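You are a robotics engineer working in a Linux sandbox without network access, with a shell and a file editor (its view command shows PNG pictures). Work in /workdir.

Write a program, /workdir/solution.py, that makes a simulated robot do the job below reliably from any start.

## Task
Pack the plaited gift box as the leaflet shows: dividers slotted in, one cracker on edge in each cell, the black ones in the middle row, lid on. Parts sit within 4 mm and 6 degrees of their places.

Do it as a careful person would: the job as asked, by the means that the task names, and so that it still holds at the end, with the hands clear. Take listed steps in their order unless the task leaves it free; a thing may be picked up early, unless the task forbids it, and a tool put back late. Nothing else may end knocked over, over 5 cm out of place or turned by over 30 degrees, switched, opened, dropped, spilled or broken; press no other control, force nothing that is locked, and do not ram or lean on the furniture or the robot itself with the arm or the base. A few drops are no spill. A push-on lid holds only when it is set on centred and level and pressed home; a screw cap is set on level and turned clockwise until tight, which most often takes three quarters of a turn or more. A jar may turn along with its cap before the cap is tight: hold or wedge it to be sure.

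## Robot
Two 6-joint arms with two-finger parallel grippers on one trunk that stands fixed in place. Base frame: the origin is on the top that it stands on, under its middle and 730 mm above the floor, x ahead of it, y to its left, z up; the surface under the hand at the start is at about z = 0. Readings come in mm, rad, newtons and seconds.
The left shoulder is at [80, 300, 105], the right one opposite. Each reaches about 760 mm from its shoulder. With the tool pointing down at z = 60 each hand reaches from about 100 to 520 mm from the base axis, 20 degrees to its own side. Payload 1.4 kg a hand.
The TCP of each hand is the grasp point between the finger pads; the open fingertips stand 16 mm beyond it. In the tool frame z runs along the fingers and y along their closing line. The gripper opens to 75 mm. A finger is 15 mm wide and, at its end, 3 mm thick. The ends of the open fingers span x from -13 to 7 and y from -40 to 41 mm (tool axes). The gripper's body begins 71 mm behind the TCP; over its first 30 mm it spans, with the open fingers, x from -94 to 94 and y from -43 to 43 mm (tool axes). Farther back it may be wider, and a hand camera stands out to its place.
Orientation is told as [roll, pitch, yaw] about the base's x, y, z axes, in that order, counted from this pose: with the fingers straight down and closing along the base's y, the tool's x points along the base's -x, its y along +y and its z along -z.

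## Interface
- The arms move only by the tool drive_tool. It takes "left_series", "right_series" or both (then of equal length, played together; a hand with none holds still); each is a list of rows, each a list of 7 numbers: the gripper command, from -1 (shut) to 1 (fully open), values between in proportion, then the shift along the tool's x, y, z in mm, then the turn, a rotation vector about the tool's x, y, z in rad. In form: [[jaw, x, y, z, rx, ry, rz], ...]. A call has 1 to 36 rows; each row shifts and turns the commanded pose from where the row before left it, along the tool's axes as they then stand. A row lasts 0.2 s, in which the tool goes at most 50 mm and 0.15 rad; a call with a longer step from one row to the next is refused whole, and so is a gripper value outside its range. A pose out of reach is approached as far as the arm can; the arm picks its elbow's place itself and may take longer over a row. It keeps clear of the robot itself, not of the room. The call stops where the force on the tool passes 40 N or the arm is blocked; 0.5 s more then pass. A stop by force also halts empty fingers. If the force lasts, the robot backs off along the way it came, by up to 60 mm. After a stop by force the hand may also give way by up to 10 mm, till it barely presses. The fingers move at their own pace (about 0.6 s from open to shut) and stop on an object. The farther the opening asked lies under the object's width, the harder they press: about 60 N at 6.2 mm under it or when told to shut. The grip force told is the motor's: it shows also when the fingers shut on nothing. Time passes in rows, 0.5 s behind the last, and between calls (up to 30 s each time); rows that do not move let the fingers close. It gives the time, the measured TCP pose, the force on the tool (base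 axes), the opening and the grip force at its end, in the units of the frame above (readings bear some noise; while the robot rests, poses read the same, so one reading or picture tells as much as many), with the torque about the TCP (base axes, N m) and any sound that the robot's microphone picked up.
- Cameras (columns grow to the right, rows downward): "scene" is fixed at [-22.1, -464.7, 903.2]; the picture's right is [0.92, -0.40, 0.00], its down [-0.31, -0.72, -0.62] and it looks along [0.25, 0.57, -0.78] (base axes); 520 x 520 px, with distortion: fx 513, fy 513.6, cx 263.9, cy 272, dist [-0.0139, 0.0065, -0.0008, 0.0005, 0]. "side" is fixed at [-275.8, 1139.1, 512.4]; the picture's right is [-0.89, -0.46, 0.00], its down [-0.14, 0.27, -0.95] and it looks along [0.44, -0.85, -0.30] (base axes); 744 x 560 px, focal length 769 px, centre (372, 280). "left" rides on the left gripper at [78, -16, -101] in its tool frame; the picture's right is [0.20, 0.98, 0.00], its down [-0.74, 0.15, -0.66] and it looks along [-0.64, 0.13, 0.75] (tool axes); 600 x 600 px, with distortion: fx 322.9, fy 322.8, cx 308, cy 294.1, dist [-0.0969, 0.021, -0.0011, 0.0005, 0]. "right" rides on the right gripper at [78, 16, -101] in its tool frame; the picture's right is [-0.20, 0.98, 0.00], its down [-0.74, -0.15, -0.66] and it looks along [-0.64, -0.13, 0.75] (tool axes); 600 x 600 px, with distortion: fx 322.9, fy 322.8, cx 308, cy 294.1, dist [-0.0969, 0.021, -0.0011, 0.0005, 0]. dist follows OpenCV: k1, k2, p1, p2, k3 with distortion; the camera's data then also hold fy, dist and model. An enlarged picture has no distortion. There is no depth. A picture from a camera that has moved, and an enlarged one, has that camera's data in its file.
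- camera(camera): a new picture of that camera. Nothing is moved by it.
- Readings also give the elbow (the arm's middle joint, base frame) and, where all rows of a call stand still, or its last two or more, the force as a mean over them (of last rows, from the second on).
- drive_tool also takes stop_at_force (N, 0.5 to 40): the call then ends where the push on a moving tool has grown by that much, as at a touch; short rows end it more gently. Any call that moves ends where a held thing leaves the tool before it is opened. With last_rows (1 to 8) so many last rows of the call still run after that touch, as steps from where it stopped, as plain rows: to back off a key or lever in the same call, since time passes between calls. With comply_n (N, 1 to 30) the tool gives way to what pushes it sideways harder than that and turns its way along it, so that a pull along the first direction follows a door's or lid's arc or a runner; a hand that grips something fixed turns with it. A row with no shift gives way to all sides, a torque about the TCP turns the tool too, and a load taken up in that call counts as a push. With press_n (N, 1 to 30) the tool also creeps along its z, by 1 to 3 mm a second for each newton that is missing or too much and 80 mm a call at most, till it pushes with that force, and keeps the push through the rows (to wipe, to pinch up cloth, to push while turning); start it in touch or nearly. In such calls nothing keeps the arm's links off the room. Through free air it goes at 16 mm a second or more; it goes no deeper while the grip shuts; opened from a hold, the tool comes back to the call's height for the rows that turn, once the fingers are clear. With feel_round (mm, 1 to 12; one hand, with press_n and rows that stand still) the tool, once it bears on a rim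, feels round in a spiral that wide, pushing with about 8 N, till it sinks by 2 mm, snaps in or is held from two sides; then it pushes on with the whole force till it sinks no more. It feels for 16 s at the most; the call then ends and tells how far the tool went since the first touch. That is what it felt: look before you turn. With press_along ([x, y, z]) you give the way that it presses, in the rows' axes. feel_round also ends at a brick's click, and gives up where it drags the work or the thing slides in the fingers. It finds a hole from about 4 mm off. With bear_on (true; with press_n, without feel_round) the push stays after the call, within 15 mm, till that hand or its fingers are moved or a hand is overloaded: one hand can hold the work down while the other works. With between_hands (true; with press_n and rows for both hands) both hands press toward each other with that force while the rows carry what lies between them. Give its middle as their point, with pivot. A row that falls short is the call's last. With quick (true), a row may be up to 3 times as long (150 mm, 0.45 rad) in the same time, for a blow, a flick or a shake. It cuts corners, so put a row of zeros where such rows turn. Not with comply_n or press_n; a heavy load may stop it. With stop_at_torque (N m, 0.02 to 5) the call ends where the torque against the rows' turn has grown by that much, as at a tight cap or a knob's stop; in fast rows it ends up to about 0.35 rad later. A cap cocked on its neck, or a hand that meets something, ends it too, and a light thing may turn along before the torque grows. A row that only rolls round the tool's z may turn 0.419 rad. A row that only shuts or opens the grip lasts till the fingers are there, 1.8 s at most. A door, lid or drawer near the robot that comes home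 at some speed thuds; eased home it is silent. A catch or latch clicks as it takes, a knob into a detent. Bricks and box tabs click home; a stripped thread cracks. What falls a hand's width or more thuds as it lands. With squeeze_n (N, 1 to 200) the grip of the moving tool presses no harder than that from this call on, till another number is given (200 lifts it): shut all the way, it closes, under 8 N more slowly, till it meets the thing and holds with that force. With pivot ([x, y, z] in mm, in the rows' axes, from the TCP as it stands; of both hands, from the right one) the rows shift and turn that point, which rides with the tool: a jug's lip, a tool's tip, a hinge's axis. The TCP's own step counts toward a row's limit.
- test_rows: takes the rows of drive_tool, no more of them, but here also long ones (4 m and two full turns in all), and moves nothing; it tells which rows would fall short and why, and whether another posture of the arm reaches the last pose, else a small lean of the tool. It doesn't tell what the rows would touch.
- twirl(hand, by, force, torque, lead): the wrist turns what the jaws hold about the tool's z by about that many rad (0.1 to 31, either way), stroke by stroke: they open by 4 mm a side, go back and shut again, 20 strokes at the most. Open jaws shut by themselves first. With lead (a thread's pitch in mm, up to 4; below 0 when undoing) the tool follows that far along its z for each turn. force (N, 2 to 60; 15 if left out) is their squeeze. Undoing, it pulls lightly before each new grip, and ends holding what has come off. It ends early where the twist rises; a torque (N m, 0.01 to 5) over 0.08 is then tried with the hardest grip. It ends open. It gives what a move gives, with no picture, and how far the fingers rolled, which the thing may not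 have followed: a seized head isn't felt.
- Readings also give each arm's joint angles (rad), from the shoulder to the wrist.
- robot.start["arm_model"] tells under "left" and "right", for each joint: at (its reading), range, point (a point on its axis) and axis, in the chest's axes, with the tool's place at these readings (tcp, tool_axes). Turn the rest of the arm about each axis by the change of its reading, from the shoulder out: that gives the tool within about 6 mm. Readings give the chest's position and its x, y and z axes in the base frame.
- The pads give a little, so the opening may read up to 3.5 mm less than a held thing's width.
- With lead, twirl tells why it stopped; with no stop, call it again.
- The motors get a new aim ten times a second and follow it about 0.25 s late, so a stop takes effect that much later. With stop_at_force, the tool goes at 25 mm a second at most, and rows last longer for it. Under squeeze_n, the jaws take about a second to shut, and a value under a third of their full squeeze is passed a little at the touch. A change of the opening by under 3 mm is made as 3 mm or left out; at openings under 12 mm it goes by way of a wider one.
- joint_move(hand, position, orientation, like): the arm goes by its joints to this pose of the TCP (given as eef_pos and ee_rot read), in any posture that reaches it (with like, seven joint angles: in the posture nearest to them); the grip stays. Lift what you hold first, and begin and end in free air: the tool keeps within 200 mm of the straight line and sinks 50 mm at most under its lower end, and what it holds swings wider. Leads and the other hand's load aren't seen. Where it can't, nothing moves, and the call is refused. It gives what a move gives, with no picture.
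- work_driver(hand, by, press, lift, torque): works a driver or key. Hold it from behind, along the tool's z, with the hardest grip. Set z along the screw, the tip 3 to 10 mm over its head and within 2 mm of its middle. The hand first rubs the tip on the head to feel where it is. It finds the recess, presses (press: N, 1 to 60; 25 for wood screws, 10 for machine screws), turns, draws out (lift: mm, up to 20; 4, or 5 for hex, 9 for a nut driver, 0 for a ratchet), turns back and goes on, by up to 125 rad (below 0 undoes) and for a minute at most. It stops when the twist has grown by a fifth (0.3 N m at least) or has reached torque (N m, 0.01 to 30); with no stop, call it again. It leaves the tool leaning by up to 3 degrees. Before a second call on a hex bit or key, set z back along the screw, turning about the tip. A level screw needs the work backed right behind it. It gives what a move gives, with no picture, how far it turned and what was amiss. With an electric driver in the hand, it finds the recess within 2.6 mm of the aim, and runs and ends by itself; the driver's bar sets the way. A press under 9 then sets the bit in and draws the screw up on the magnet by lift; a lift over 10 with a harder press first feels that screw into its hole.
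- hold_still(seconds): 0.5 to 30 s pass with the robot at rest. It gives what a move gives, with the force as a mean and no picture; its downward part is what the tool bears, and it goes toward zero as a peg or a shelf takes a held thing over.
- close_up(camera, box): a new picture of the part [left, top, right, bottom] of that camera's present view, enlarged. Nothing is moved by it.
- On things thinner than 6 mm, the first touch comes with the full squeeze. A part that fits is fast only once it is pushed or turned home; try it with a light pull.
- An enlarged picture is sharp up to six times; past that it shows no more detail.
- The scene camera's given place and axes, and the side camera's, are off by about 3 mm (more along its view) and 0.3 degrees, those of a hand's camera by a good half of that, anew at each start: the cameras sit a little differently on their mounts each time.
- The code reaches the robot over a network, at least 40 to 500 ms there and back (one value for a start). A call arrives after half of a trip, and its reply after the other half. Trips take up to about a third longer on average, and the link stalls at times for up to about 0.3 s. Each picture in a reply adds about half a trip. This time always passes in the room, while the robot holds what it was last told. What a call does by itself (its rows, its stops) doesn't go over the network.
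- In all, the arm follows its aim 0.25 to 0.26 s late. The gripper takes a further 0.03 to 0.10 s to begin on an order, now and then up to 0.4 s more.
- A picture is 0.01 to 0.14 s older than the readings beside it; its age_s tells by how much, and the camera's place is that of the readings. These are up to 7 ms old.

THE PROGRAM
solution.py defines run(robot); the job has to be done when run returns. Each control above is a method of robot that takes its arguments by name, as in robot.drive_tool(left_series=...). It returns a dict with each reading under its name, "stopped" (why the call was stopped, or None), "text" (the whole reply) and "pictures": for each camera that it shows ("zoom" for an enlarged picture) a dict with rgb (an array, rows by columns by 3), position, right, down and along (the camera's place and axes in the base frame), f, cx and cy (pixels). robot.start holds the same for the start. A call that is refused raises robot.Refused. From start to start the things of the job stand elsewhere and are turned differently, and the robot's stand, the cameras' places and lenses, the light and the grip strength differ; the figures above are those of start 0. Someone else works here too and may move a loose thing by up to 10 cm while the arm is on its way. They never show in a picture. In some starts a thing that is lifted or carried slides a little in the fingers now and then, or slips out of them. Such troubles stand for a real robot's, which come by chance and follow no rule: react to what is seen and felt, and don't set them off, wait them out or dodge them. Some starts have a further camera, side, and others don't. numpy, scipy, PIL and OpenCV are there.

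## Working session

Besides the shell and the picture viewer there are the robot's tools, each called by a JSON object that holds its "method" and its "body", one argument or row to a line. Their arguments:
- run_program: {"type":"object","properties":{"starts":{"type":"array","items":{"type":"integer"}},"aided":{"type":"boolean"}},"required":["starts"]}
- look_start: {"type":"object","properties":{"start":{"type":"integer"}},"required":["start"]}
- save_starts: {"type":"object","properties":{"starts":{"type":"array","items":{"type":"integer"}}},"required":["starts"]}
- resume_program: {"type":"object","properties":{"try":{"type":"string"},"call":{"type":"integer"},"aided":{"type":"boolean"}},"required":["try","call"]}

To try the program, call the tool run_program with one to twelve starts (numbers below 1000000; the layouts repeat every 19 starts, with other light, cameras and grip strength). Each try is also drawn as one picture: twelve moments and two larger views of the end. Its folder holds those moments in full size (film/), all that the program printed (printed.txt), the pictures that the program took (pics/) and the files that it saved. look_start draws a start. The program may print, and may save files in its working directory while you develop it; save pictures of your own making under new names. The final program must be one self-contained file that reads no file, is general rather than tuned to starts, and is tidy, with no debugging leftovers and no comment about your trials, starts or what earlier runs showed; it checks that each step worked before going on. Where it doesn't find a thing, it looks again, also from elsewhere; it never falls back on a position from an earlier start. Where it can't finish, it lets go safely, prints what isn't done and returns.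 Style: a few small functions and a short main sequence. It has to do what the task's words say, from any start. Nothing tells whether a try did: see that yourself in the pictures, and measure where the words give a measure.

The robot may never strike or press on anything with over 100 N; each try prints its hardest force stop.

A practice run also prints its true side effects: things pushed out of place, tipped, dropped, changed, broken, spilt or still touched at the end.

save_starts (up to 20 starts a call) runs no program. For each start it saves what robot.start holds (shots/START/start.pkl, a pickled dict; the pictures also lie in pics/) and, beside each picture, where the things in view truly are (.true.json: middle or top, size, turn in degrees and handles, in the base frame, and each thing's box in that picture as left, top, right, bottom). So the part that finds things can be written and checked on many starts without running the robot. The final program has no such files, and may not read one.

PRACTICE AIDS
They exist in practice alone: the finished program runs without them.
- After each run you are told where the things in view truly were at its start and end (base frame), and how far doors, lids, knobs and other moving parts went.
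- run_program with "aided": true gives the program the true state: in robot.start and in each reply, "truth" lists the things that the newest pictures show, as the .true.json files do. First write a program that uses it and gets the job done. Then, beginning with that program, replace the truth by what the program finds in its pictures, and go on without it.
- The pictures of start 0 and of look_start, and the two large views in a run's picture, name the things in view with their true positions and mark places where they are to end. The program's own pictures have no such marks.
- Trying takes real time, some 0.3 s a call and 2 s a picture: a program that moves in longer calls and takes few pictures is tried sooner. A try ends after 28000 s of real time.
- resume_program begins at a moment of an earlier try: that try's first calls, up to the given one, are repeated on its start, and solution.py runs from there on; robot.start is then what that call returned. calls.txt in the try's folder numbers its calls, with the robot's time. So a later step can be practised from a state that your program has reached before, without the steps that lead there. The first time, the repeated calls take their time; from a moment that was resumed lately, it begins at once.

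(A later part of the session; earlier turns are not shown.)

View /workdir/pics/m0.png

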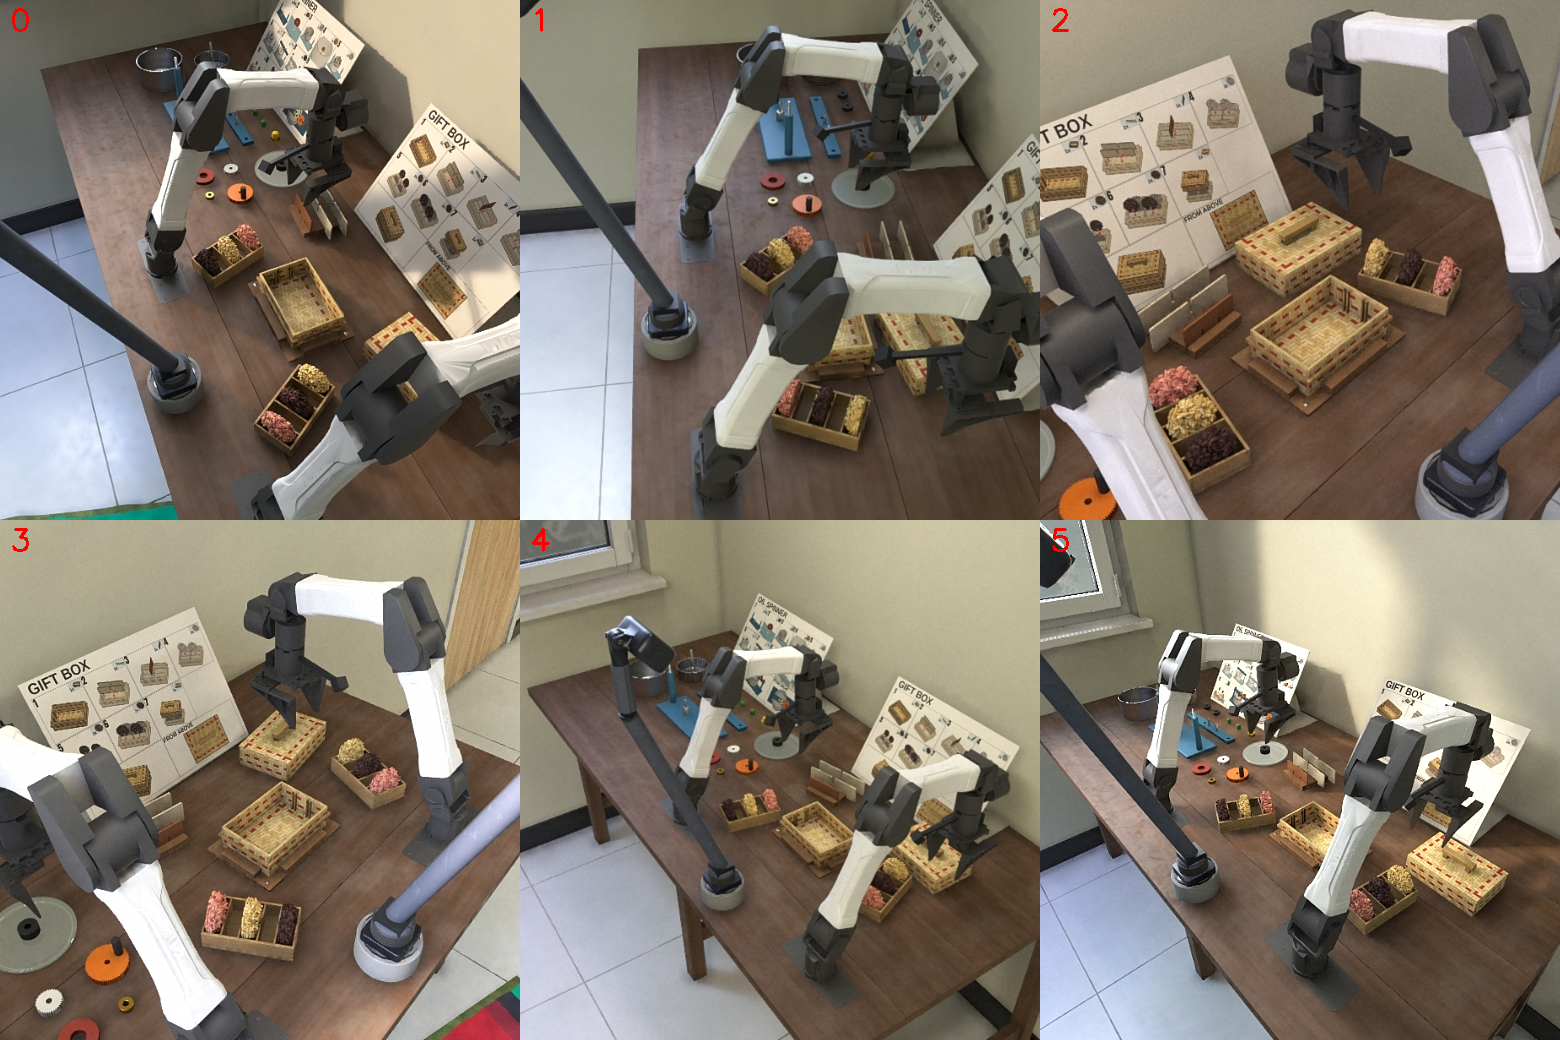

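View /workdir/pics/m1.png

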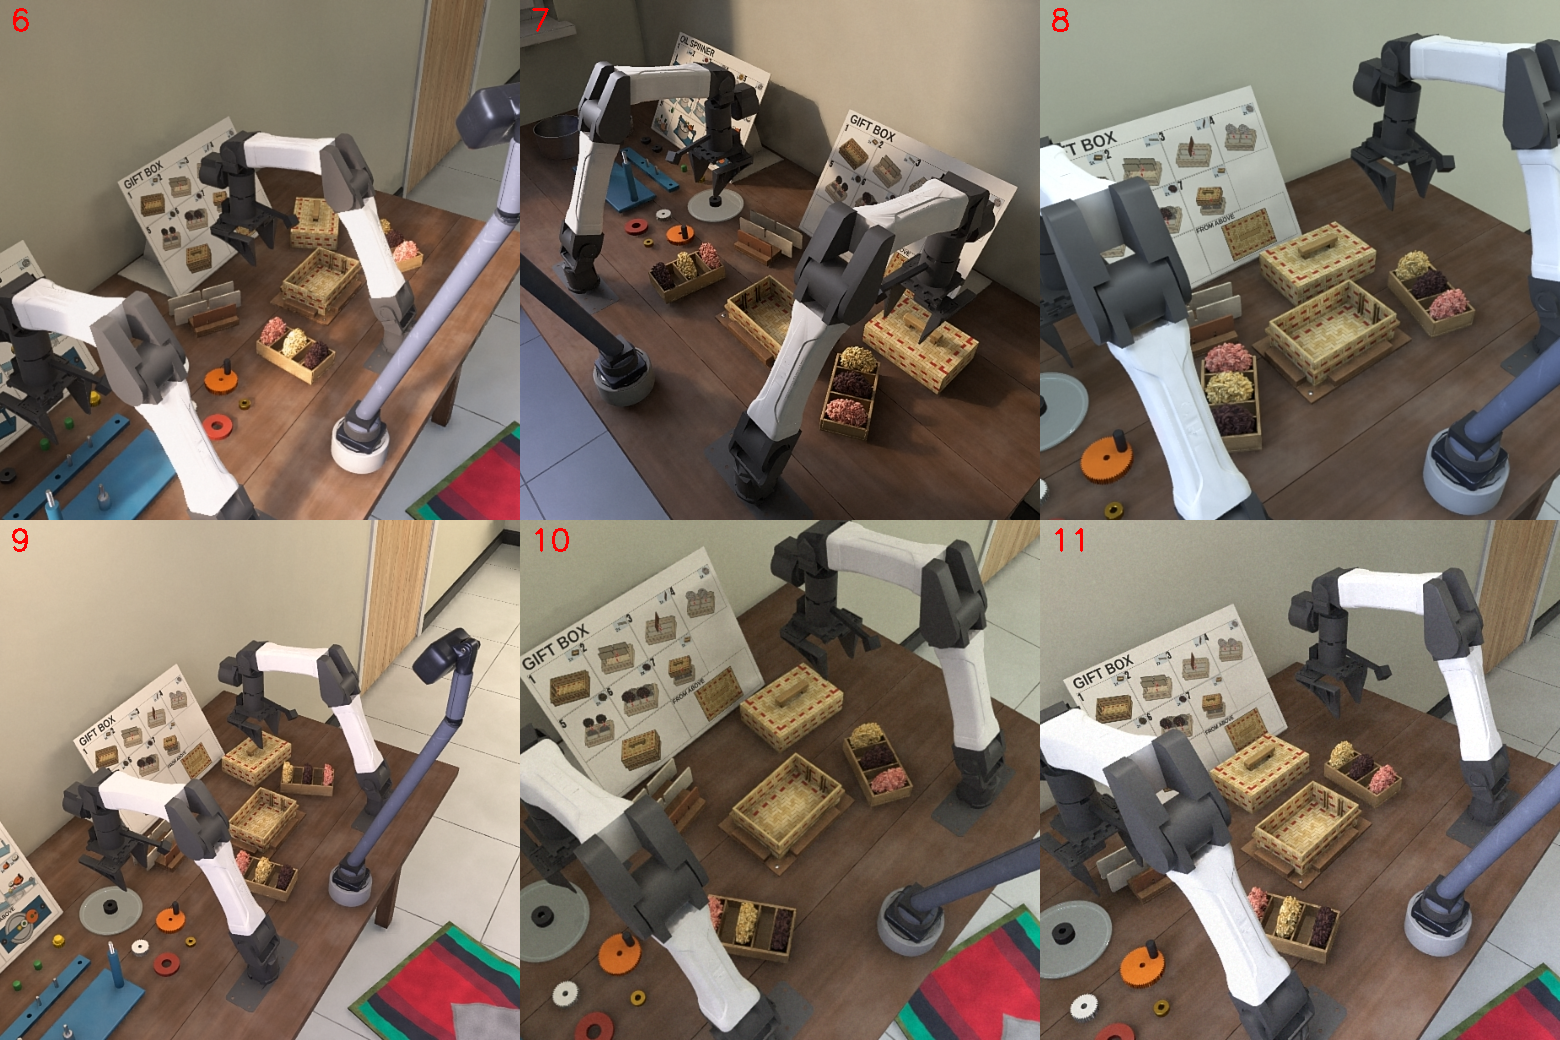

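View /workdir/pics/m2.png

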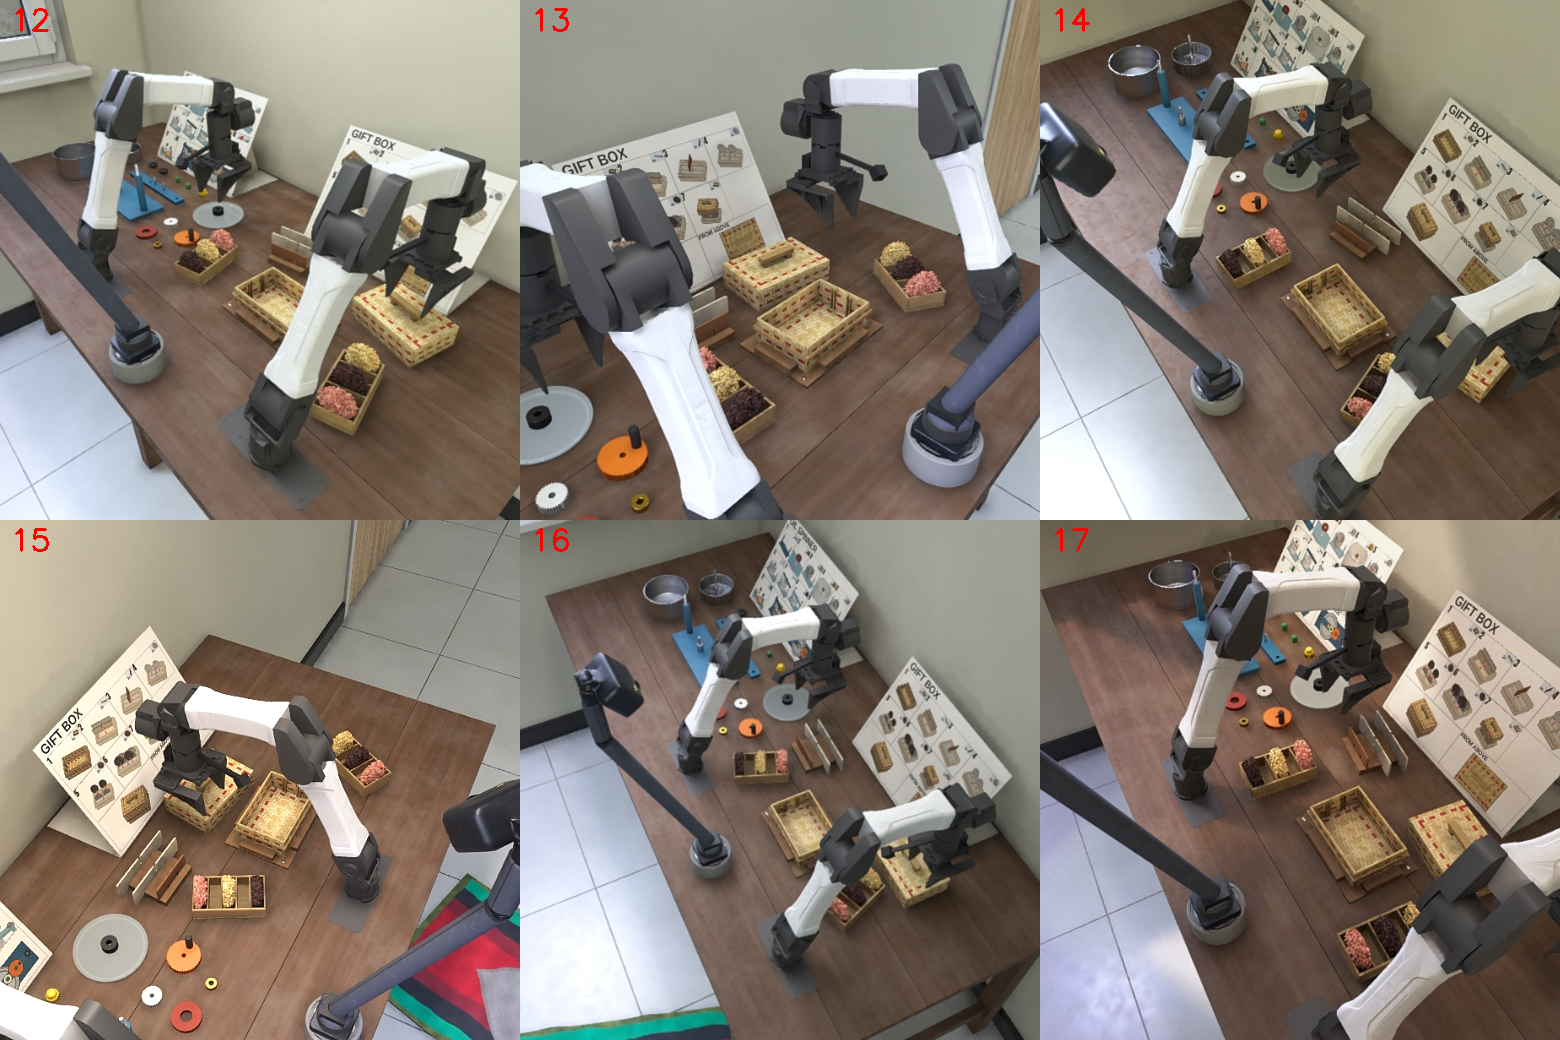

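```bash
cd /workdir; python3 -c "
import json,pickle
for i in range(19):
    t=json.load(open(f'shots/{i}/pics/000_scene.true.json'))['things']
    s=pickle.load(open(f'shots/{i}/start.pkl','rb'))
    print('--',i,s['left_eef_pos'],s['right_eef_pos'],s['chest position'],s['arm_model']['left']['point'][0])
    o=''
    for x in t:
        n=x['name']
        if any(k in n for k in ['plaited','divider','slotted','cooling']): o+='  %s %s %s y%d;'%(' '.join(w[:5] for w in n.split()[-2:]),[int(v) for v in x['centre']],[int(v) for v in x['size']] if i<3 else '',x['yaw'])
        elif 'cracker' in n: o+=' %s%s y%d%s;'%(n[0],[int(v) for v in x['centre']],x['yaw'],x['size'] if x['size']!=[67,67,23] else '')
    print(o.replace(', ',','))
"
```

```text
-- 0 [392.4, 296.4, 114.0] [398.0, -296.2, 118.8] [0.0, 0.1, 104.9] [60.0, 300.0, -40.9]
  plait lid [433,-148,36] [174,118,71] y-78;  cream divid [449,294,27] [156,3,44] y-95;  cream divid [487,290,27] [156,3,44] y-95;  brown divid [411,297,27] [100,3,44] y-95; b[149,237,38] y-73; y[202,254,38] y-73; p[255,271,38] y-73; p[134,-159,38] y-60; b[183,-131,38] y-60; y[231,-102,38] y-60;  slott block [449,294,9] [100,110,17] y-95;  cooli stand [202,254,17] [80,144,34] y-73;  gift box [290,70,32] [176,120,52] y-90;
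-- 1 [399.0, 297.0, 120.6] [394.9, -296.3, 123.9] [-0.1, 0.1, 105.1] [60.0, 300.0, -40.9]
  plait lid [448,-90,36] [174,118,71] y-80;  cream divid [439,143,27] [156,3,44] y-94;  cream divid [477,141,27] [156,3,44] y-94;  brown divid [401,145,27] [100,3,44] y-94; b[176,124,38] y-53; y[221,158,38] y-53; p[266,191,38] y-53; p[190,-185,38] y-116; b[240,-210,38] y-116; y[290,-235,38] y-116;  slott block [439,143,9] [100,110,17] y-94;  cooli stand [240,-210,17] [80,144,34] y-116;
-- 2 [398.4, 296.2, 109.7] [398.6, -296.3, 117.7] [0.1, 0.1, 104.9] [60.0, 300.0, -40.9]
  plait lid [457,-212,36] [174,118,71] y-92;  cream divid [461,15,27] [156,3,44] y-84;  cream divid [499,19,27] [156,3,44] y-84;  brown divid [423,11,27] [100,3,44] y-84; b[239,162,38] y-104; y[293,148,38] y-104; p[348,135,38] y-104; p[225,-293,38] y-71; b[278,-276,38] y-71; y[332,-258,38] y-71;  cooli stand [278,-276,17] [80,144,34] y-71;  cooli stand [293,148,17] [80,144,34] y-104;
-- 3 [398.5, 296.3, 101.5] [395.2, -296.7, 123.3] [-0.1, -0.0, 105.0] [60.0, 300.0, -40.9]
  plait lid [450,-299,36]  y100;  cream divid [464,75,27]  y-98;  cream divid [501,70,27]  y-98;  brown divid [426,80,27]  y-98; b[134,79,38] y-60; y[183,106,38] y-60; p[231,134,38] y-60; p[198,-308,38] y-110; b[251,-327,38] y-110; y[304,-346,38] y-110;  cooli stand [251,-327,17]  y-110;
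-- 4 [398.0, 296.3, 112.2] [398.3, -296.9, 118.5] [-0.0, -0.1, 105.1] [60.0, 300.0, -40.9]
  plait lid [468,-190,36]  y-91;  cream divid [449,171,27]  y-76;  cream divid [486,180,27]  y-76;  brown divid [412,162,27]  y-76; b[146,217,38] y-103; y[201,205,38] y-103; p[256,192,38] y-103; p[249,-229,38] y-71; b[302,-211,38] y-71; y[355,-193,38] y-71;  cooli stand [302,-211,17]  y-71;  slott block [449,171,9]  y-76;
-- 5 [393.2, 296.7, 113.4] [398.6, -296.5, 118.9] [-0.0, 0.0, 105.2] [60.0, 300.0, -40.9]
  plait lid [436,-359,36]  y-91;  cream divid [463,155,27]  y-96;  cream divid [501,151,27]  y-96;  brown divid [425,159,27]  y-96; b[162,143,38] y-115; y[212,119,38] y-115; p[263,95,38] y-115; p[199,-292,38] y-95; b[255,-297,38] y-95; y[311,-302,38] y-95;  cooli stand [255,-297,17]  y-95;  slott block [463,155,9]  y-96;
-- 6 [398.1, 296.0, 112.4] [399.3, -296.6, 119.1] [0.0, 0.2, 105.1] [60.0, 300.0, -40.9]
  plait lid [431,-603,36]  y-64;  cream divid [453,-160,27]  y-121;  cream divid [486,-179,27]  y-121;  brown divid [421,-140,27]  y-121; b[166,-141,38] y-97; y[222,-148,38] y-97; p[277,-155,38] y-97; p[165,-576,38] y-121; b[213,-605,38] y-121; y[261,-633,38] y-121;  gift box [290,-380,32]  y-90;  slott block [453,-160,9]  y-121;
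-- 7 [397.3, 297.1, 111.9] [399.2, -296.4, 118.5] [-0.1, -0.1, 105.0] [60.0, 300.0, -40.9]
  plait lid [461,-299,36]  y-87;  cream divid [441,134,27]  y-79;  cream divid [478,141,27]  y-79;  brown divid [404,127,27]  y-79; b[182,162,38] y-96; y[237,156,38] y-96; p[293,150,38] y-96; p[233,-325,38] y-57; b[280,-294,38] y-57; y[327,-263,38] y-57;  cooli stand [280,-294,17]  y-57;  slott block [441,134,9]  y-79;
-- 8 [398.8, 296.1, 118.5] [396.2, -296.9, 126.0] [0.0, -0.0, 105.0] [60.0, 300.0, -40.9]
  plait lid [446,-130,36]  y-93;  cream divid [449,124,27]  y-101;  cream divid [486,116,27]  y-101;  brown divid [411,131,27]  y-101; b[232,200,38] y-122; y[280,170,38] y-122; p[327,140,38] y-122; p[204,-206,38] y-106; b[258,-221,38] y-106; y[312,-237,38] y-106;  cooli stand [258,-221,17]  y-106;  cooli stand [280,170,17]  y-122;  slott block [449,124,9]  y-101;
-- 9 [397.8, 296.3, 111.8] [398.7, -296.2, 118.7] [0.1, -0.1, 105.1] [60.0, 300.0, -40.9]
  plait lid [442,-306,36]  y-97;  cream divid [453,121,27]  y-88;  cream divid [491,122,27]  y-88;  brown divid [415,119,27]  y-88; b[134,72,38] y-81; y[190,80,38] y-81; p[245,89,38] y-81; p[220,-317,38] y-66; b[271,-294,38] y-66; y[322,-271,38] y-66;  cooli stand [271,-294,17]  y-66;  slott block [453,121,9]  y-88;
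-- 10 [395.0, 296.7, 112.5] [398.6, -296.3, 119.0] [-0.2, 0.2, 105.0] [60.0, 300.0, -40.9]
  plait lid [446,-217,36]  y-96;  cream divid [459,114,27]  y-80;  cream divid [496,121,27]  y-80;  brown divid [421,108,27]  y-80; b[139,152,38] y-58; y[186,182,38] y-58; p[234,212,38] y-58; p[180,-187,38] y-120; b[229,-215,38] y-120; y[277,-243,38] y-120;  cooli stand [229,-215,17]  y-120;  slott block [459,114,9]  y-80;
-- 11 [398.5, 296.3, 112.3] [397.5, -296.5, 119.1] [-0.1, 0.0, 105.2] [60.0, 300.0, -40.9]
  plait lid [472,-98,36]  y-91;  cream divid [451,209,27]  y-100;  cream divid [489,203,27]  y-100;  brown divid [414,216,27]  y-100; b[127,131,38] y-68; y[179,152,38] y-68; p[231,173,38] y-68; p[246,-217,38] y-97; b[302,-224,38] y-97; y[358,-230,38] y-97;  slott block [451,209,9]  y-100;  cooli stand [302,-224,17]  y-97;
-- 12 [391.9, 296.1, 114.2] [398.7, -295.9, 118.8] [0.1, 0.1, 105.0] [60.0, 300.0, -40.9]
  plait lid [446,-273,36]  y-101;  cream divid [463,43,27]  y-80;  cream divid [500,50,27]  y-80;  brown divid [425,36,27]  y-80; b[228,155,38] y-76; y[282,168,38] y-76; p[336,182,38] y-76; p[181,-328,38] y-72; b[235,-311,38] y-72; y[288,-294,38] y-72;  cooli stand [282,168,17]  y-76;  cooli stand [235,-311,17]  y-72;
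-- 13 [398.9, 296.6, 108.1] [398.3, -295.7, 117.9] [-0.1, -0.0, 104.9] [60.0, 300.0, -40.9]
  plait lid [453,-162,36]  y-99;  cream divid [444,61,27]  y-94;  cream divid [482,58,27]  y-94;  brown divid [406,64,27]  y-94; b[225,144,38] y-95; y[281,139,38] y-95; p[337,135,38] y-95; p[202,-291,38] y-121; b[250,-320,38] y-121; y[298,-349,38] y-121;  cooli stand [250,-320,17]  y-121;
-- 14 [399.0, 296.2, 109.3] [400.3, -297.1, 116.6] [0.1, 0.1, 105.1] [60.0, 300.0, -40.9]
  plait lid [437,-190,36]  y-75;  cream divid [463,172,27]  y-78;  cream divid [500,180,27]  y-78;  brown divid [426,164,27]  y-78; b[161,236,38] y-89; y[217,238,38] y-89; p[273,239,38] y-89; p[193,-200,38] y-66; b[244,-178,38] y-66; y[295,-155,38] y-66;  slott block [463,172,9]  y-78;  cooli stand [217,238,17]  y-89;  cooli stand [244,-178,17]  y-66;
-- 15 [398.6, 296.2, 111.1] [399.0, -296.8, 118.9] [0.1, -0.0, 104.9] [60.0, 300.0, -40.9]
  plait lid [456,-377,36]  y81;  cream divid [450,-138,27]  y-92;  cream divid [488,-139,27]  y-92;  brown divid [412,-137,27]  y-92; b[239,-180,38] y-63; y[289,-154,38] y-63; p[339,-128,38] y-63; p[138,-570,38] y-119; b[188,-597,38] y-119; y[237,-624,38] y-119;  gift box [290,-380,32]  y-90;  slott block [450,-138,9]  y-92;
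-- 16 [398.6, 296.6, 124.0] [395.5, -296.4, 124.7] [-0.1, 0.0, 105.0] [60.0, 300.0, -40.9]
  plait lid [420,-230,36]  y-90;  cream divid [385,186,27]  y-93;  cream divid [423,184,27]  y-93;  brown divid [347,188,27]  y-93; b[172,220,38] y-112; y[224,199,38] y-112; p[276,178,38] y-112; p[206,-266,38] y-70; b[258,-247,38] y-70; y[311,-227,38] y-70;  slott block [385,186,9]  y-93;  cooli stand [258,-247,17]  y-70;  cooli stand [224,199,17]  y-112;
-- 17 [398.0, 296.4, 110.4] [398.5, -297.0, 117.2] [-0.0, -0.1, 105.0] [60.0, 300.0, -40.9]
  plait lid [441,-96,36]  y-96;  cream divid [449,204,27]  y-99;  cream divid [486,199,27]  y-99;  brown divid [411,210,27]  y-99; b[180,247,38] y-93; y[236,244,38] y-93; p[292,241,38] y-93; p[173,-175,38] y-93; b[228,-178,38] y-93; y[284,-181,38] y-93;  slott block [449,204,9]  y-99;  cooli stand [236,244,17]  y-93;  cooli stand [228,-178,17]  y-93;
-- 18 [398.6, 296.1, 105.2] [400.0, -296.6, 116.6] [-0.0, 0.0, 104.9] [60.0, 300.0, -40.9]
  plait lid [420,-230,36]  y-90;  cream divid [405,144,27]  y-96;  cream divid [443,140,27]  y-96;  brown divid [367,148,27]  y-96; b[184,181,38] y-66; y[235,204,38] y-66; p[286,226,38] y-66; p[211,-221,38] y-84; b[266,-215,38] y-84; y[322,-210,38] y-84;  slott block [405,144,9]  y-96;  cooli stand [266,-215,17]  y-84;  cooli stand [235,204,17]  y-66;
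```

```bash
cd /workdir; cat > solution.py <<'E'
import numpy as np
from PIL import Image
def run(robot):
    print([m for m in dir(robot) if not m.startswith('_')])
    print(robot.start.get('truth'))
    boxes={'leaf':[0,20,260,280],'leafa':[0,90,130,220],'leafb':[100,30,230,160],'leafc':[40,160,170,290],'leafd':[120,110,250,240],'box':[195,215,335,355],'lid':[210,120,340,250],'stand':[300,190,410,300]}
    for n,b in boxes.items():
        r=robot.close_up(camera='scene',box=b)
        p=r['pictures']['zoom']
        print(n,{k:(v if k!='rgb' else v.shape) for k,v in p.items()}, list(r['pictures']))
        Image.fromarray(p['rgb']).save(n+'.png')
    print(r['text'])
E
```

```text
(no output)
```

{"method": "run_program", "body": {
  "starts": [10],
  "aided": true
}}

```text
start 10: the program ran to its end; ended at 2 s after 8 calls; force stops 0; side effects: none; picture: runs/002_start10/film.png
truly, at the start (base frame, mm): plaited lid middle [446.0, -217.0, 36.0], turned -96.0 degrees; long cream divider middle [459.0, 114.0, 27.0], turned -80.0 degrees; long cream divider middle [496.0, 121.0, 27.0], turned -80.0 degrees; short brown divider middle [421.0, 108.0, 27.0], turned -80.0 degrees; black fried cracker middle [139.0, 152.0, 38.0], turned -58.0 degrees; yellow fried cracker middle [186.0, 182.0, 38.0], turned -58.0 degrees; pink fried cracker middle [234.0, 212.0, 38.0], turned -58.0 degrees; pink fried cracker middle [180.0, -187.0, 38.0], turned -120.0 degrees; black fried cracker middle [229.0, -215.0, 38.0], turned -120.0 degrees; yellow fried cracker middle [277.0, -243.0, 38.0], turned -120.0 degrees; orange crank wheel middle [308.0, 345.0, 23.0], turned -90.0 degrees; clear lid middle [445.0, 390.0, 13.0], turned -90.0 degrees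; white gear middle [320.0, 440.0, 6.0], turned -90.0 degrees; brass bush middle [235.0, 370.0, 5.0], turned -90.0 degrees; cooling stand middle [229.0, -215.0, 17.0], turned -120.0 degrees; slotted block middle [459.0, 114.0, 9.0], turned -80.0 degrees
truly, at the end (base frame, mm): plaited lid middle [446.0, -217.0, 36.0], turned -96.0 degrees; long cream divider middle [459.0, 114.0, 27.0], turned -80.0 degrees; long cream divider middle [496.0, 121.0, 27.0], turned -80.0 degrees; short brown divider middle [421.0, 108.0, 27.0], turned -80.0 degrees; black fried cracker middle [139.0, 152.0, 38.0], turned -58.0 degrees; yellow fried cracker middle [186.0, 182.0, 38.0], turned -58.0 degrees; pink fried cracker middle [234.0, 212.0, 38.0], turned -58.0 degrees; pink fried cracker middle [180.0, -187.0, 38.0], turned -120.0 degrees; black fried cracker middle [229.0, -215.0, 38.0], turned -120.0 degrees; yellow fried cracker middle [277.0, -243.0, 38.0], turned -120.0 degrees; orange crank wheel middle [308.0, 345.0, 23.0], turned -90.0 degrees; clear lid middle [445.0, 390.0, 13.0], turned -90.0 degrees; white gear middle [320.0, 440.0, 6.0], turned -90.0 degrees; brass bush middle [235.0, 370.0, 5.0], turned -90.0 degrees; cooling stand middle [229.0, -215.0, 17.0], turned -120.0 degrees; slotted block middle [459.0, 114.0, 9.0], turned -80.0 degrees
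ot_top_z': [0.0, 10.0]}, {'name': 'cooling stand', 'centre': [229.0, -215.0, 17.0], 'size': [80.0, 144.0, 34.0], 'yaw': -120.0, 'tilt': 0, 'foot_top_z': [0.0, 34.0]}, {'name': 'slotted block', 'centre': [459.0, 114.0, 9.0], 'size': [100.0, 110.0, 17.0], 'yaw': -80.0, 'tilt': 0, 'foot_top_z': [0.0, 17.0]}]
leaf {'position': array([-96.5, 413.6, 928.3]), 'right': array([-0.7409, -0.6717,  0.    ]), 'down': array([-0.5525,  0.6094, -0.5687]), 'along': array([ 0.382 , -0.4213, -0.8226]), 'f': 1190.1, 'cx': 527.6, 'cy': 503.3, 'age_s': 0.029, 'rgb': (520, 520, 3)} ['zoom']
leafa {'position': array([-96.5, 413.6, 928.3]), 'right': array([-0.7409, -0.6717,  0.    ]), 'down': array([-0.5525,  0.6094, -0.5687]), 'along': array([ 0.382 , -0.4213, -0.8226]), 'f': 2375.5, 'cx': 1052.7, 'cy': 725.3, 'age_s': 0.028, 'rgb': (520, 520, 3)} ['zoom']
leafb {'position': array([-96.5, 413.6, 928.3]), 'right': array([-0.7409, -0.6717,  0.    ]), 'down': array([-0.5525,  0.6094, -0.5687]), 'along': array([ 0.382 , -0.4213, -0.8226]), 'f': 2383.2, 'cx': 655.3, 'cy': 966.0, 'age_s': 0.048, 'rgb': (520, 520, 3)} ['zoom']
leafc {'position': array([-96.5, 413.6, 928.3]), 'right': array([-0.7409, -0.6717,  0.    ]), 'down': array([-0.5525,  0.6094, -0.5687]), 'along': array([ 0.382 , -0.4213, -0.8226]), 'f': 2381.6, 'cx': 894.2, 'cy': 447.0, 'age_s': 0.044, 'rgb': (520, 520, 3)} ['zoom']
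leafd {'position': array([-96.5, 413.6, 928.3]), 'right': array([-0.7409, -0.6717,  0.    ]), 'down': array([-0.5525,  0.6094, -0.5687]), 'along': array([ 0.382 , -0.4213, -0.8226]), 'f': 2386.3, 'cx': 575.5, 'cy': 647.0, 'age_s': 0.044, 'rgb': (520, 520, 3)} ['zoom']
box {'position': array([-96.5, 413.6, 928.3]), 'right': array([-0.7409, -0.6717,  0.    ]), 'down': array([-0.5525,  0.6094, -0.5687]), 'along': array([ 0.382 , -0.4213, -0.8226]), 'f': 2219.3, 'cx': 255.8, 'cy': 211.6, 'age_s': 0.021, 'rgb': (520, 520, 3)} ['zoom']
lid {'position': array([-96.5, 413.6, 928.3]), 'right': array([-0.7409, -0.6717,  0.    ]), 'down': array([-0.5525,  0.6094, -0.5687]), 'along': array([ 0.382 , -0.4213, -0.8226]), 'f': 2389.4, 'cx': 215.7, 'cy': 607.4, 'age_s': 0.03, 'rgb': (520, 520, 3)} ['zoom']
stand {'position': array([-96.5, 413.6, 928.3]), 'right': array([-0.7409, -0.6717,  0.    ]), 'down': array([-0.5525,  0.6094, -0.5687]), 'along': array([ 0.382 , -0.4213, -0.8226]), 'f': 2821.8, 'cx': -170.4, 'cy': 387.1, 'age_s': 0.03, 'rgb': (520, 520, 3)} ['zoom']
4.72 times; it has an f, cx and cy of its own
```

```bash
cd /workdir; ls runs/002_start10 runs/002_start10/pics; cd runs/002_start10; head -c 700 printed.txt; python3 -c "
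import cv2,numpy as np
r=lambda n:cv2.imread(n+'.png')
cv2.imwrite('/workdir/pics/a.png',np.vstack([np.hstack([r('leafa'),r('leafb'),r('box')]),np.hstack([r('leafc'),r('leafd'),r('stand')])]))"
```

```text
runs/002_start10:
box.png
calls.txt
film
film.png
leaf.png
leafa.png
leafb.png
leafc.png
leafd.png
lid.png
pics
printed.txt
solution.py
stand.png

runs/002_start10/pics:
000_left.json
000_left.png
000_right.json
000_right.png
000_scene.json
000_scene.png
000_side.json
000_side.png
001_zoom.json
001_zoom.png
002_zoom.json
002_zoom.png
003_zoom.json
003_zoom.png
004_zoom.json
004_zoom.png
005_zoom.json
005_zoom.png
006_zoom.json
006_zoom.png
007_zoom.json
007_zoom.png
008_zoom.json
008_zoom.png
['Refused', 'start']
[{'name': 'plaited lid', 'centre': [446.0, -217.0, 36.0], 'size': [174.0, 118.0, 71.0], 'yaw': -96.0, 'tilt': 0, 'foot_top_z': [0.0, 71.0]}, {'name': 'long cream divider', 'centre': [459.0, 114.0, 27.0], 'size': [156.0, 3.0, 44.0], 'yaw': -80.0, 'tilt': 0, 'foot_top_z': [5.0, 49.0]}, {'name': 'long cream divider', 'centre': [496.0, 121.0, 27.0], 'size': [156.0, 3.0, 44.0], 'yaw': -80.0, 'tilt': 0, 'foot_top_z': [5.0, 49.0]}, {'name': 'short brown divider', 'centre': [421.0, 108.0, 27.0], 'size': [100.0, 3.0, 44.0], 'yaw': -80.0, 'tilt': 0, 'foot_top_z': [5.0, 49.0]}, {'name': 'black fried cracker', 'centre': [139.0, 152.0, 38.0], 'size': [67.0, 67.0, 23.0], 'yaw': -58.0,
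```

View /workdir/pics/a.png

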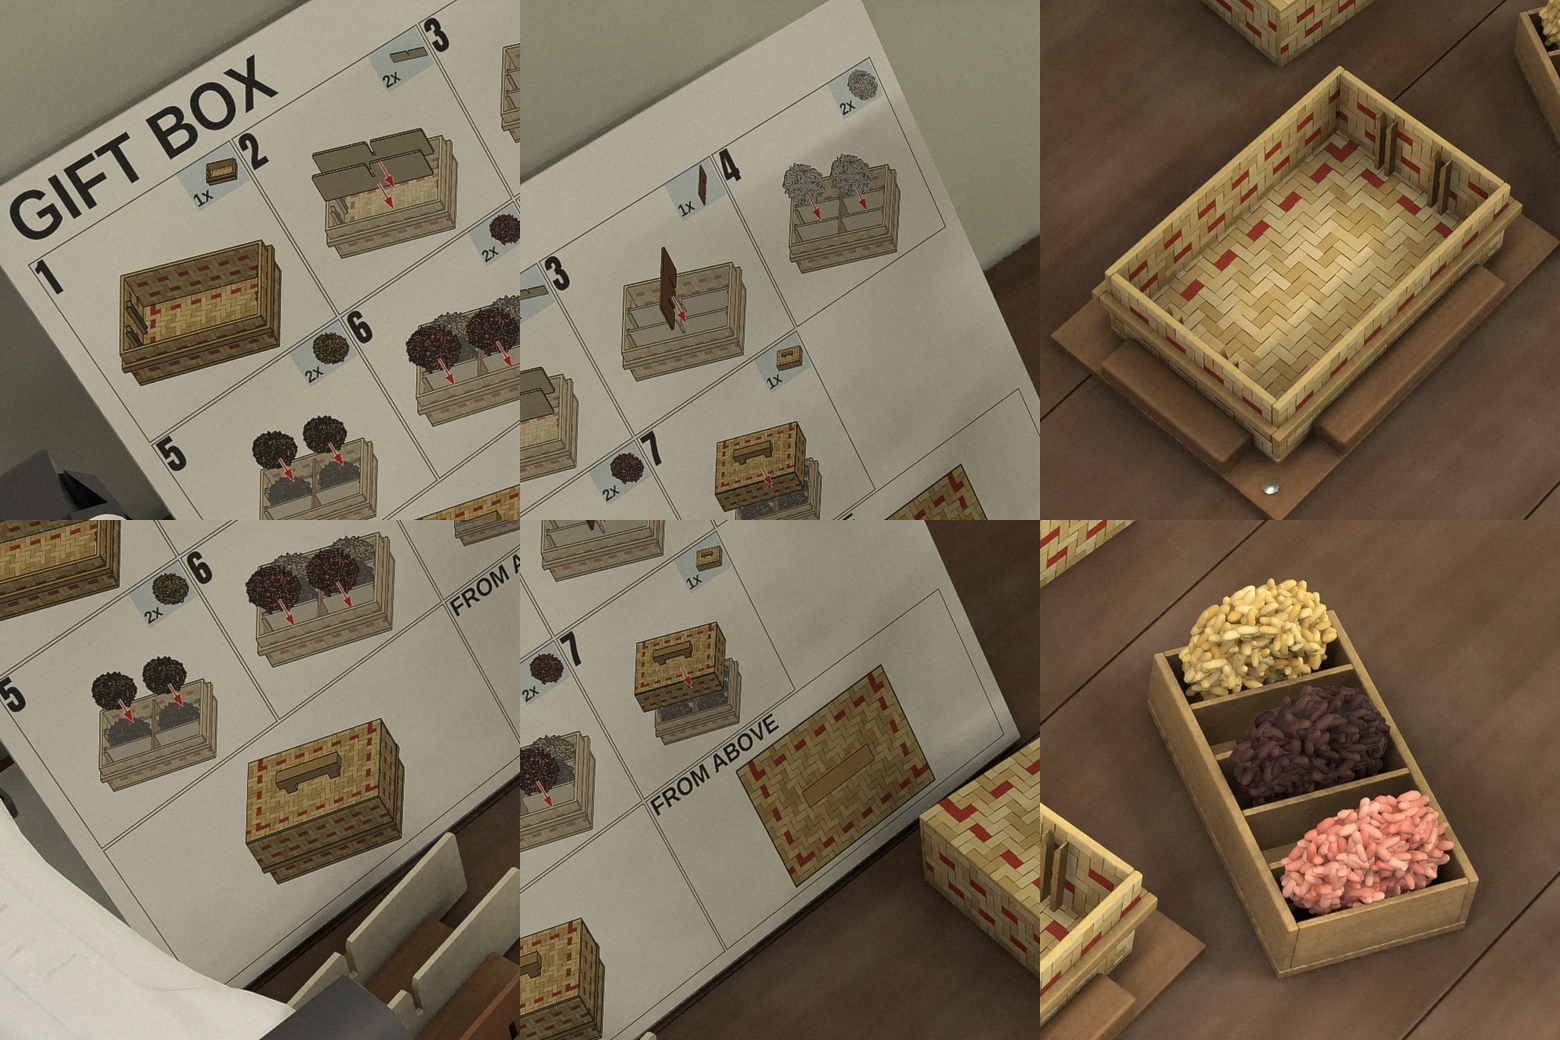

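View /workdir/runs/002_start10/film.png

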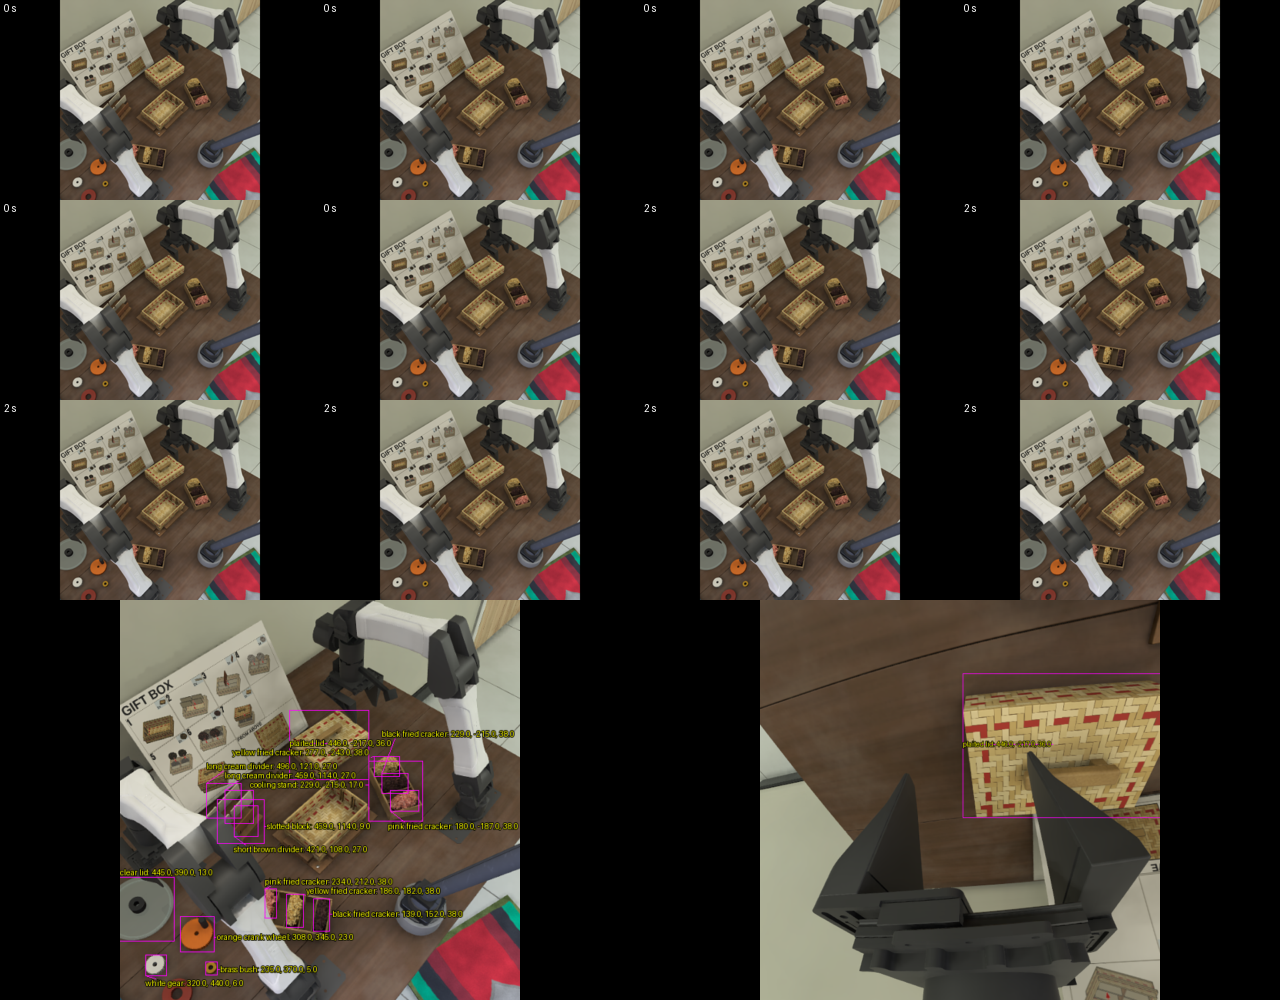

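```bash
cd /workdir; python3 -c "
import json,pickle
for i in range(19):
    o=set()
    for c in ['scene','left','right','side']:
      for x in json.load(open(f'shots/{i}/pics/000_{c}.true.json'))['things']:
        if x['name']=='orange crank wheel': o.add(('w',x['centre'][0]-18,x['centre'][1]-375))
        if x['name']=='plaited gift box': o.add(('b',x['centre'][0],x['centre'][1]))
    print(i,o)
"; pip list 2>/dev/null | head -50; which gcc g++ cc
cat > solution.py <<'E'
import numpy as np, time
from PIL import Image
def show(r,h='right'):
    print(r['clock'],r[h+'_eef_pos'],r[h+'_ee_rot'],r[h+'_wrist_force'],r[h+'_joint angles'],r['stopped'],list(r.get('pictures',{})))
def run(robot):
    boxes={'s4':[160,60,220,120],'s5':[0,180,70,250],'s6':[70,150,140,220],'s3':[110,85,170,145],'s2':[50,110,120,180],'s7':[135,145,195,205]}
    for n,b in boxes.items():
        r=robot.close_up(camera='scene',box=b)
        Image.fromarray(r['pictures']['zoom']['rgb']).save(n+'.png')
    show(robot.start)
    for i in range(3):
        t=time.time()
        r=robot.drive_tool(right_series=[[1,0,0,0,0,0,0]]*2); show(r); print(time.time()-t)
    print(r['text'])
    for d in [[0,0,-10],[0,0,-10],[0,0,10],[0,0,10],[1,0,0],[1,0,0],[1,0,0],[1,0,0],[-1,0,0],[-1,0,0],[-1,0,0],[-1,0,0],[0,1,0],[0,1,0],[0,1,0],[0,1,0],[0,-1,0],[0,-1,0],[0,-1,0],[0,-1,0]]:
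        r=robot.drive_tool(right_series=[[1]+d+[0,0,0]]); print(d,end=' '); show(r)
    r=robot.hold_still(seconds=1); show(r)
    r=robot.test_rows(right_series=[[1,0,0,-200,0,0,0]]); print(r)
E
```

```text
0 {('w', 290.0, 70.0), ('b', 290.0, 70.0)}
1 {('w', 290.0, -30.0)}
2 {('w', 290.0, -80.0)}
3 {('w', 290.0, -80.0)}
4 {('w', 290.0, 20.0)}
5 {('w', 290.0, -80.0)}
6 {('b', 290.0, -380.0)}
7 {('w', 290.0, -80.0)}
8 {('w', 290.0, -30.0)}
9 {('w', 290.0, -80.0)}
10 {('w', 290.0, -30.0)}
11 {('w', 290.0, -30.0)}
12 {('w', 290.0, -80.0)}
13 {('w', 290.0, -80.0)}
14 {('w', 290.0, 20.0)}
15 {('b', 290.0, -380.0)}
16 {('w', 240.0, -30.0)}
17 {('w', 290.0, 20.0)}
18 {('w', 240.0, -30.0)}which: no gcc in (/usr/local/sbin:/usr/local/bin:/usr/sbin:/usr/bin:/sbin:/bin)
which: no g++ in (/usr/local/sbin:/usr/local/bin:/usr/sbin:/usr/bin:/sbin:/bin)
which: no cc in (/usr/local/sbin:/usr/local/bin:/usr/sbin:/usr/bin:/sbin:/bin)
```

{"method": "run_program", "body": {
  "starts": [2]
}}

```text
start 2: the program ran to its end; ended at 22 s after 31 calls; force stops 0; side effects: none; picture: runs/003_start2/film.png
truly, at the start (base frame, mm): plaited lid middle [457.0, -212.0, 36.0], turned -92.0 degrees; long cream divider middle [461.0, 15.0, 27.0], turned -84.0 degrees; long cream divider middle [499.0, 19.0, 27.0], turned -84.0 degrees; short brown divider middle [423.0, 11.0, 27.0], turned -84.0 degrees; black fried cracker middle [239.0, 162.0, 38.0], turned -104.0 degrees; yellow fried cracker middle [293.0, 148.0, 38.0], turned -104.0 degrees; pink fried cracker middle [348.0, 135.0, 38.0], turned -104.0 degrees; pink fried cracker middle [225.0, -293.0, 38.0], turned -71.0 degrees; black fried cracker middle [278.0, -276.0, 38.0], turned -71.0 degrees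; yellow fried cracker middle [332.0, -258.0, 38.0], turned -71.0 degrees; clear lid middle [445.0, 340.0, 13.0], turned -90.0 degrees; orange crank wheel middle [308.0, 295.0, 23.0], turned -90.0 degrees; white gear middle [320.0, 390.0, 6.0], turned -90.0 degrees; cooling stand middle [278.0, -276.0, 17.0], turned -71.0 degrees; brass bush middle [235.0, 320.0, 5.0], turned -90.0 degrees; cooling stand middle [293.0, 148.0, 17.0], turned -104.0 degrees
truly, at the end (base frame, mm): plaited lid middle [457.0, -212.0, 36.0], turned -92.0 degrees; long cream divider middle [461.0, 15.0, 27.0], turned -84.0 degrees; long cream divider middle [499.0, 19.0, 27.0], turned -84.0 degrees; short brown divider middle [423.0, 11.0, 27.0], turned -84.0 degrees; black fried cracker middle [239.0, 162.0, 38.0], turned -104.0 degrees; yellow fried cracker middle [293.0, 148.0, 38.0], turned -104.0 degrees; pink fried cracker middle [348.0, 135.0, 38.0], turned -104.0 degrees; pink fried cracker middle [225.0, -293.0, 38.0], turned -71.0 degrees; black fried cracker middle [278.0, -276.0, 38.0], turned -71.0 degrees; yellow fried cracker middle [332.0, -258.0, 38.0], turned -71.0 degrees; clear lid middle [445.0, 340.0, 13.0], turned -90.0 degrees; orange crank wheel middle [308.0, 295.0, 23.0], turned -90.0 degrees; white gear middle [320.0, 390.0, 6.0], turned -90.0 degrees; cooling stand middle [278.0, -276.0, 17.0], turned -71.0 degrees; brass bush middle [235.0, 320.0, 5.0], turned -90.0 degrees; cooling stand middle [293.0, 148.0, 17.0], turned -104.0 degrees
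007] None []
[1, 0, 0] 9.1 [395.9, -295.9, 116.6] [0.005, 0.04, 0.0] [1.0, 0.0, -0.2] [0.009, 0.463, 0.0, 1.295, 1.426, 1.566, 0.007] None []
[1, 0, 0] 9.9 [395.1, -297.0, 116.2] [0.005, 0.038, 0.0] [2.9, 0.1, 0.0] [0.005, 0.456, 0.0, 1.306, 1.419, 1.566, 0.007] None []
[1, 0, 0] 10.7 [393.3, -296.5, 116.7] [0.005, 0.04, 0.0] [1.5, 0.8, 1.0] [0.007, 0.45, 0.0, 1.311, 1.419, 1.566, 0.007] None []
[-1, 0, 0] 11.5 [393.2, -296.6, 116.6] [0.005, 0.04, 0.0] [0.3, 0.1, -0.7] [0.005, 0.45, 0.0, 1.311, 1.421, 1.566, 0.007] None []
[-1, 0, 0] 12.2 [395.0, -296.2, 117.7] [0.006, 0.033, 0.0] [-1.0, 0.5, 0.0] [0.009, 0.452, 0.0, 1.304, 1.421, 1.566, 0.007] None []
[-1, 0, 0] 13.0 [397.0, -297.0, 118.8] [0.006, 0.028, 0.0] [-0.7, -0.1, -0.8] [0.005, 0.456, 0.0, 1.295, 1.421, 1.566, 0.007] None []
[-1, 0, 0] 13.8 [398.3, -296.4, 118.0] [0.006, 0.028, 0.0] [-1.7, -0.1, -0.8] [0.007, 0.459, 0.0, 1.29, 1.419, 1.566, 0.007] None []
[0, 1, 0] 14.5 [399.1, -295.3, 119.2] [0.005, 0.023, 0.002] [1.1, 0.5, 0.2] [0.01, 0.459, 0.0, 1.286, 1.419, 1.566, 0.009] None []
[0, 1, 0] 15.5 [398.8, -294.9, 119.0] [0.005, 0.026, 0.002] [-1.6, -0.9, -0.8] [0.01, 0.459, 0.0, 1.286, 1.421, 1.566, 0.009] None []
[0, 1, 0] 16.3 [399.0, -294.5, 118.8] [0.005, 0.024, 0.002] [0.0, -0.7, 0.6] [0.012, 0.459, 0.0, 1.286, 1.421, 1.566, 0.01] None []
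[0, 1, 0] 17.1 [398.8, -293.5, 118.6] [0.005, 0.024, 0.002] [-1.5, 0.3, -0.5] [0.014, 0.459, 0.0, 1.286, 1.421, 1.566, 0.014] None []
[0, -1, 0] 17.8 [399.0, -294.4, 118.8] [0.005, 0.024, 0.0] [1.5, 0.1, 0.9] [0.012, 0.459, 0.0, 1.286, 1.419, 1.566, 0.012] None []
[0, -1, 0] 18.6 [398.5, -294.4, 118.7] [0.005, 0.026, 0.0] [-3.4, 0.5, -0.7] [0.012, 0.461, 0.0, 1.286, 1.422, 1.566, 0.012] None []
[0, -1, 0] 19.4 [398.6, -295.3, 118.9] [0.005, 0.026, -0.002] [-0.4, 0.2, 0.2] [0.009, 0.459, 0.0, 1.286, 1.421, 1.566, 0.01] None []
[0, -1, 0] 20.1 [398.6, -295.5, 118.9] [0.005, 0.025, -0.002] [-1.9, -0.7, -0.4] [0.009, 0.459, 0.0, 1.286, 1.421, 1.566, 0.01] None []
21.7 [398.6, -295.4, 118.9] [0.005, 0.025, -0.002] [-0.5, 0.3, 0.2] [0.009, 0.459, 0.0, 1.286, 1.421, 1.566, 0.01] None []
{'stopped': None, 'text': 'right hand would fall short: row 1 (row 1: joint 4 at its end (1 is at the shoulder); short by 174.0 mm and 0.0 rad; no clear posture reaches the last pose from here)', 'right hand would fall short': 'row 1 (row 1: joint 4 at its end (1 is at the shoulder); short by 174.0 mm and 0.0 rad; no clear posture reaches the last pose from here)', 'pictures': {}}
```

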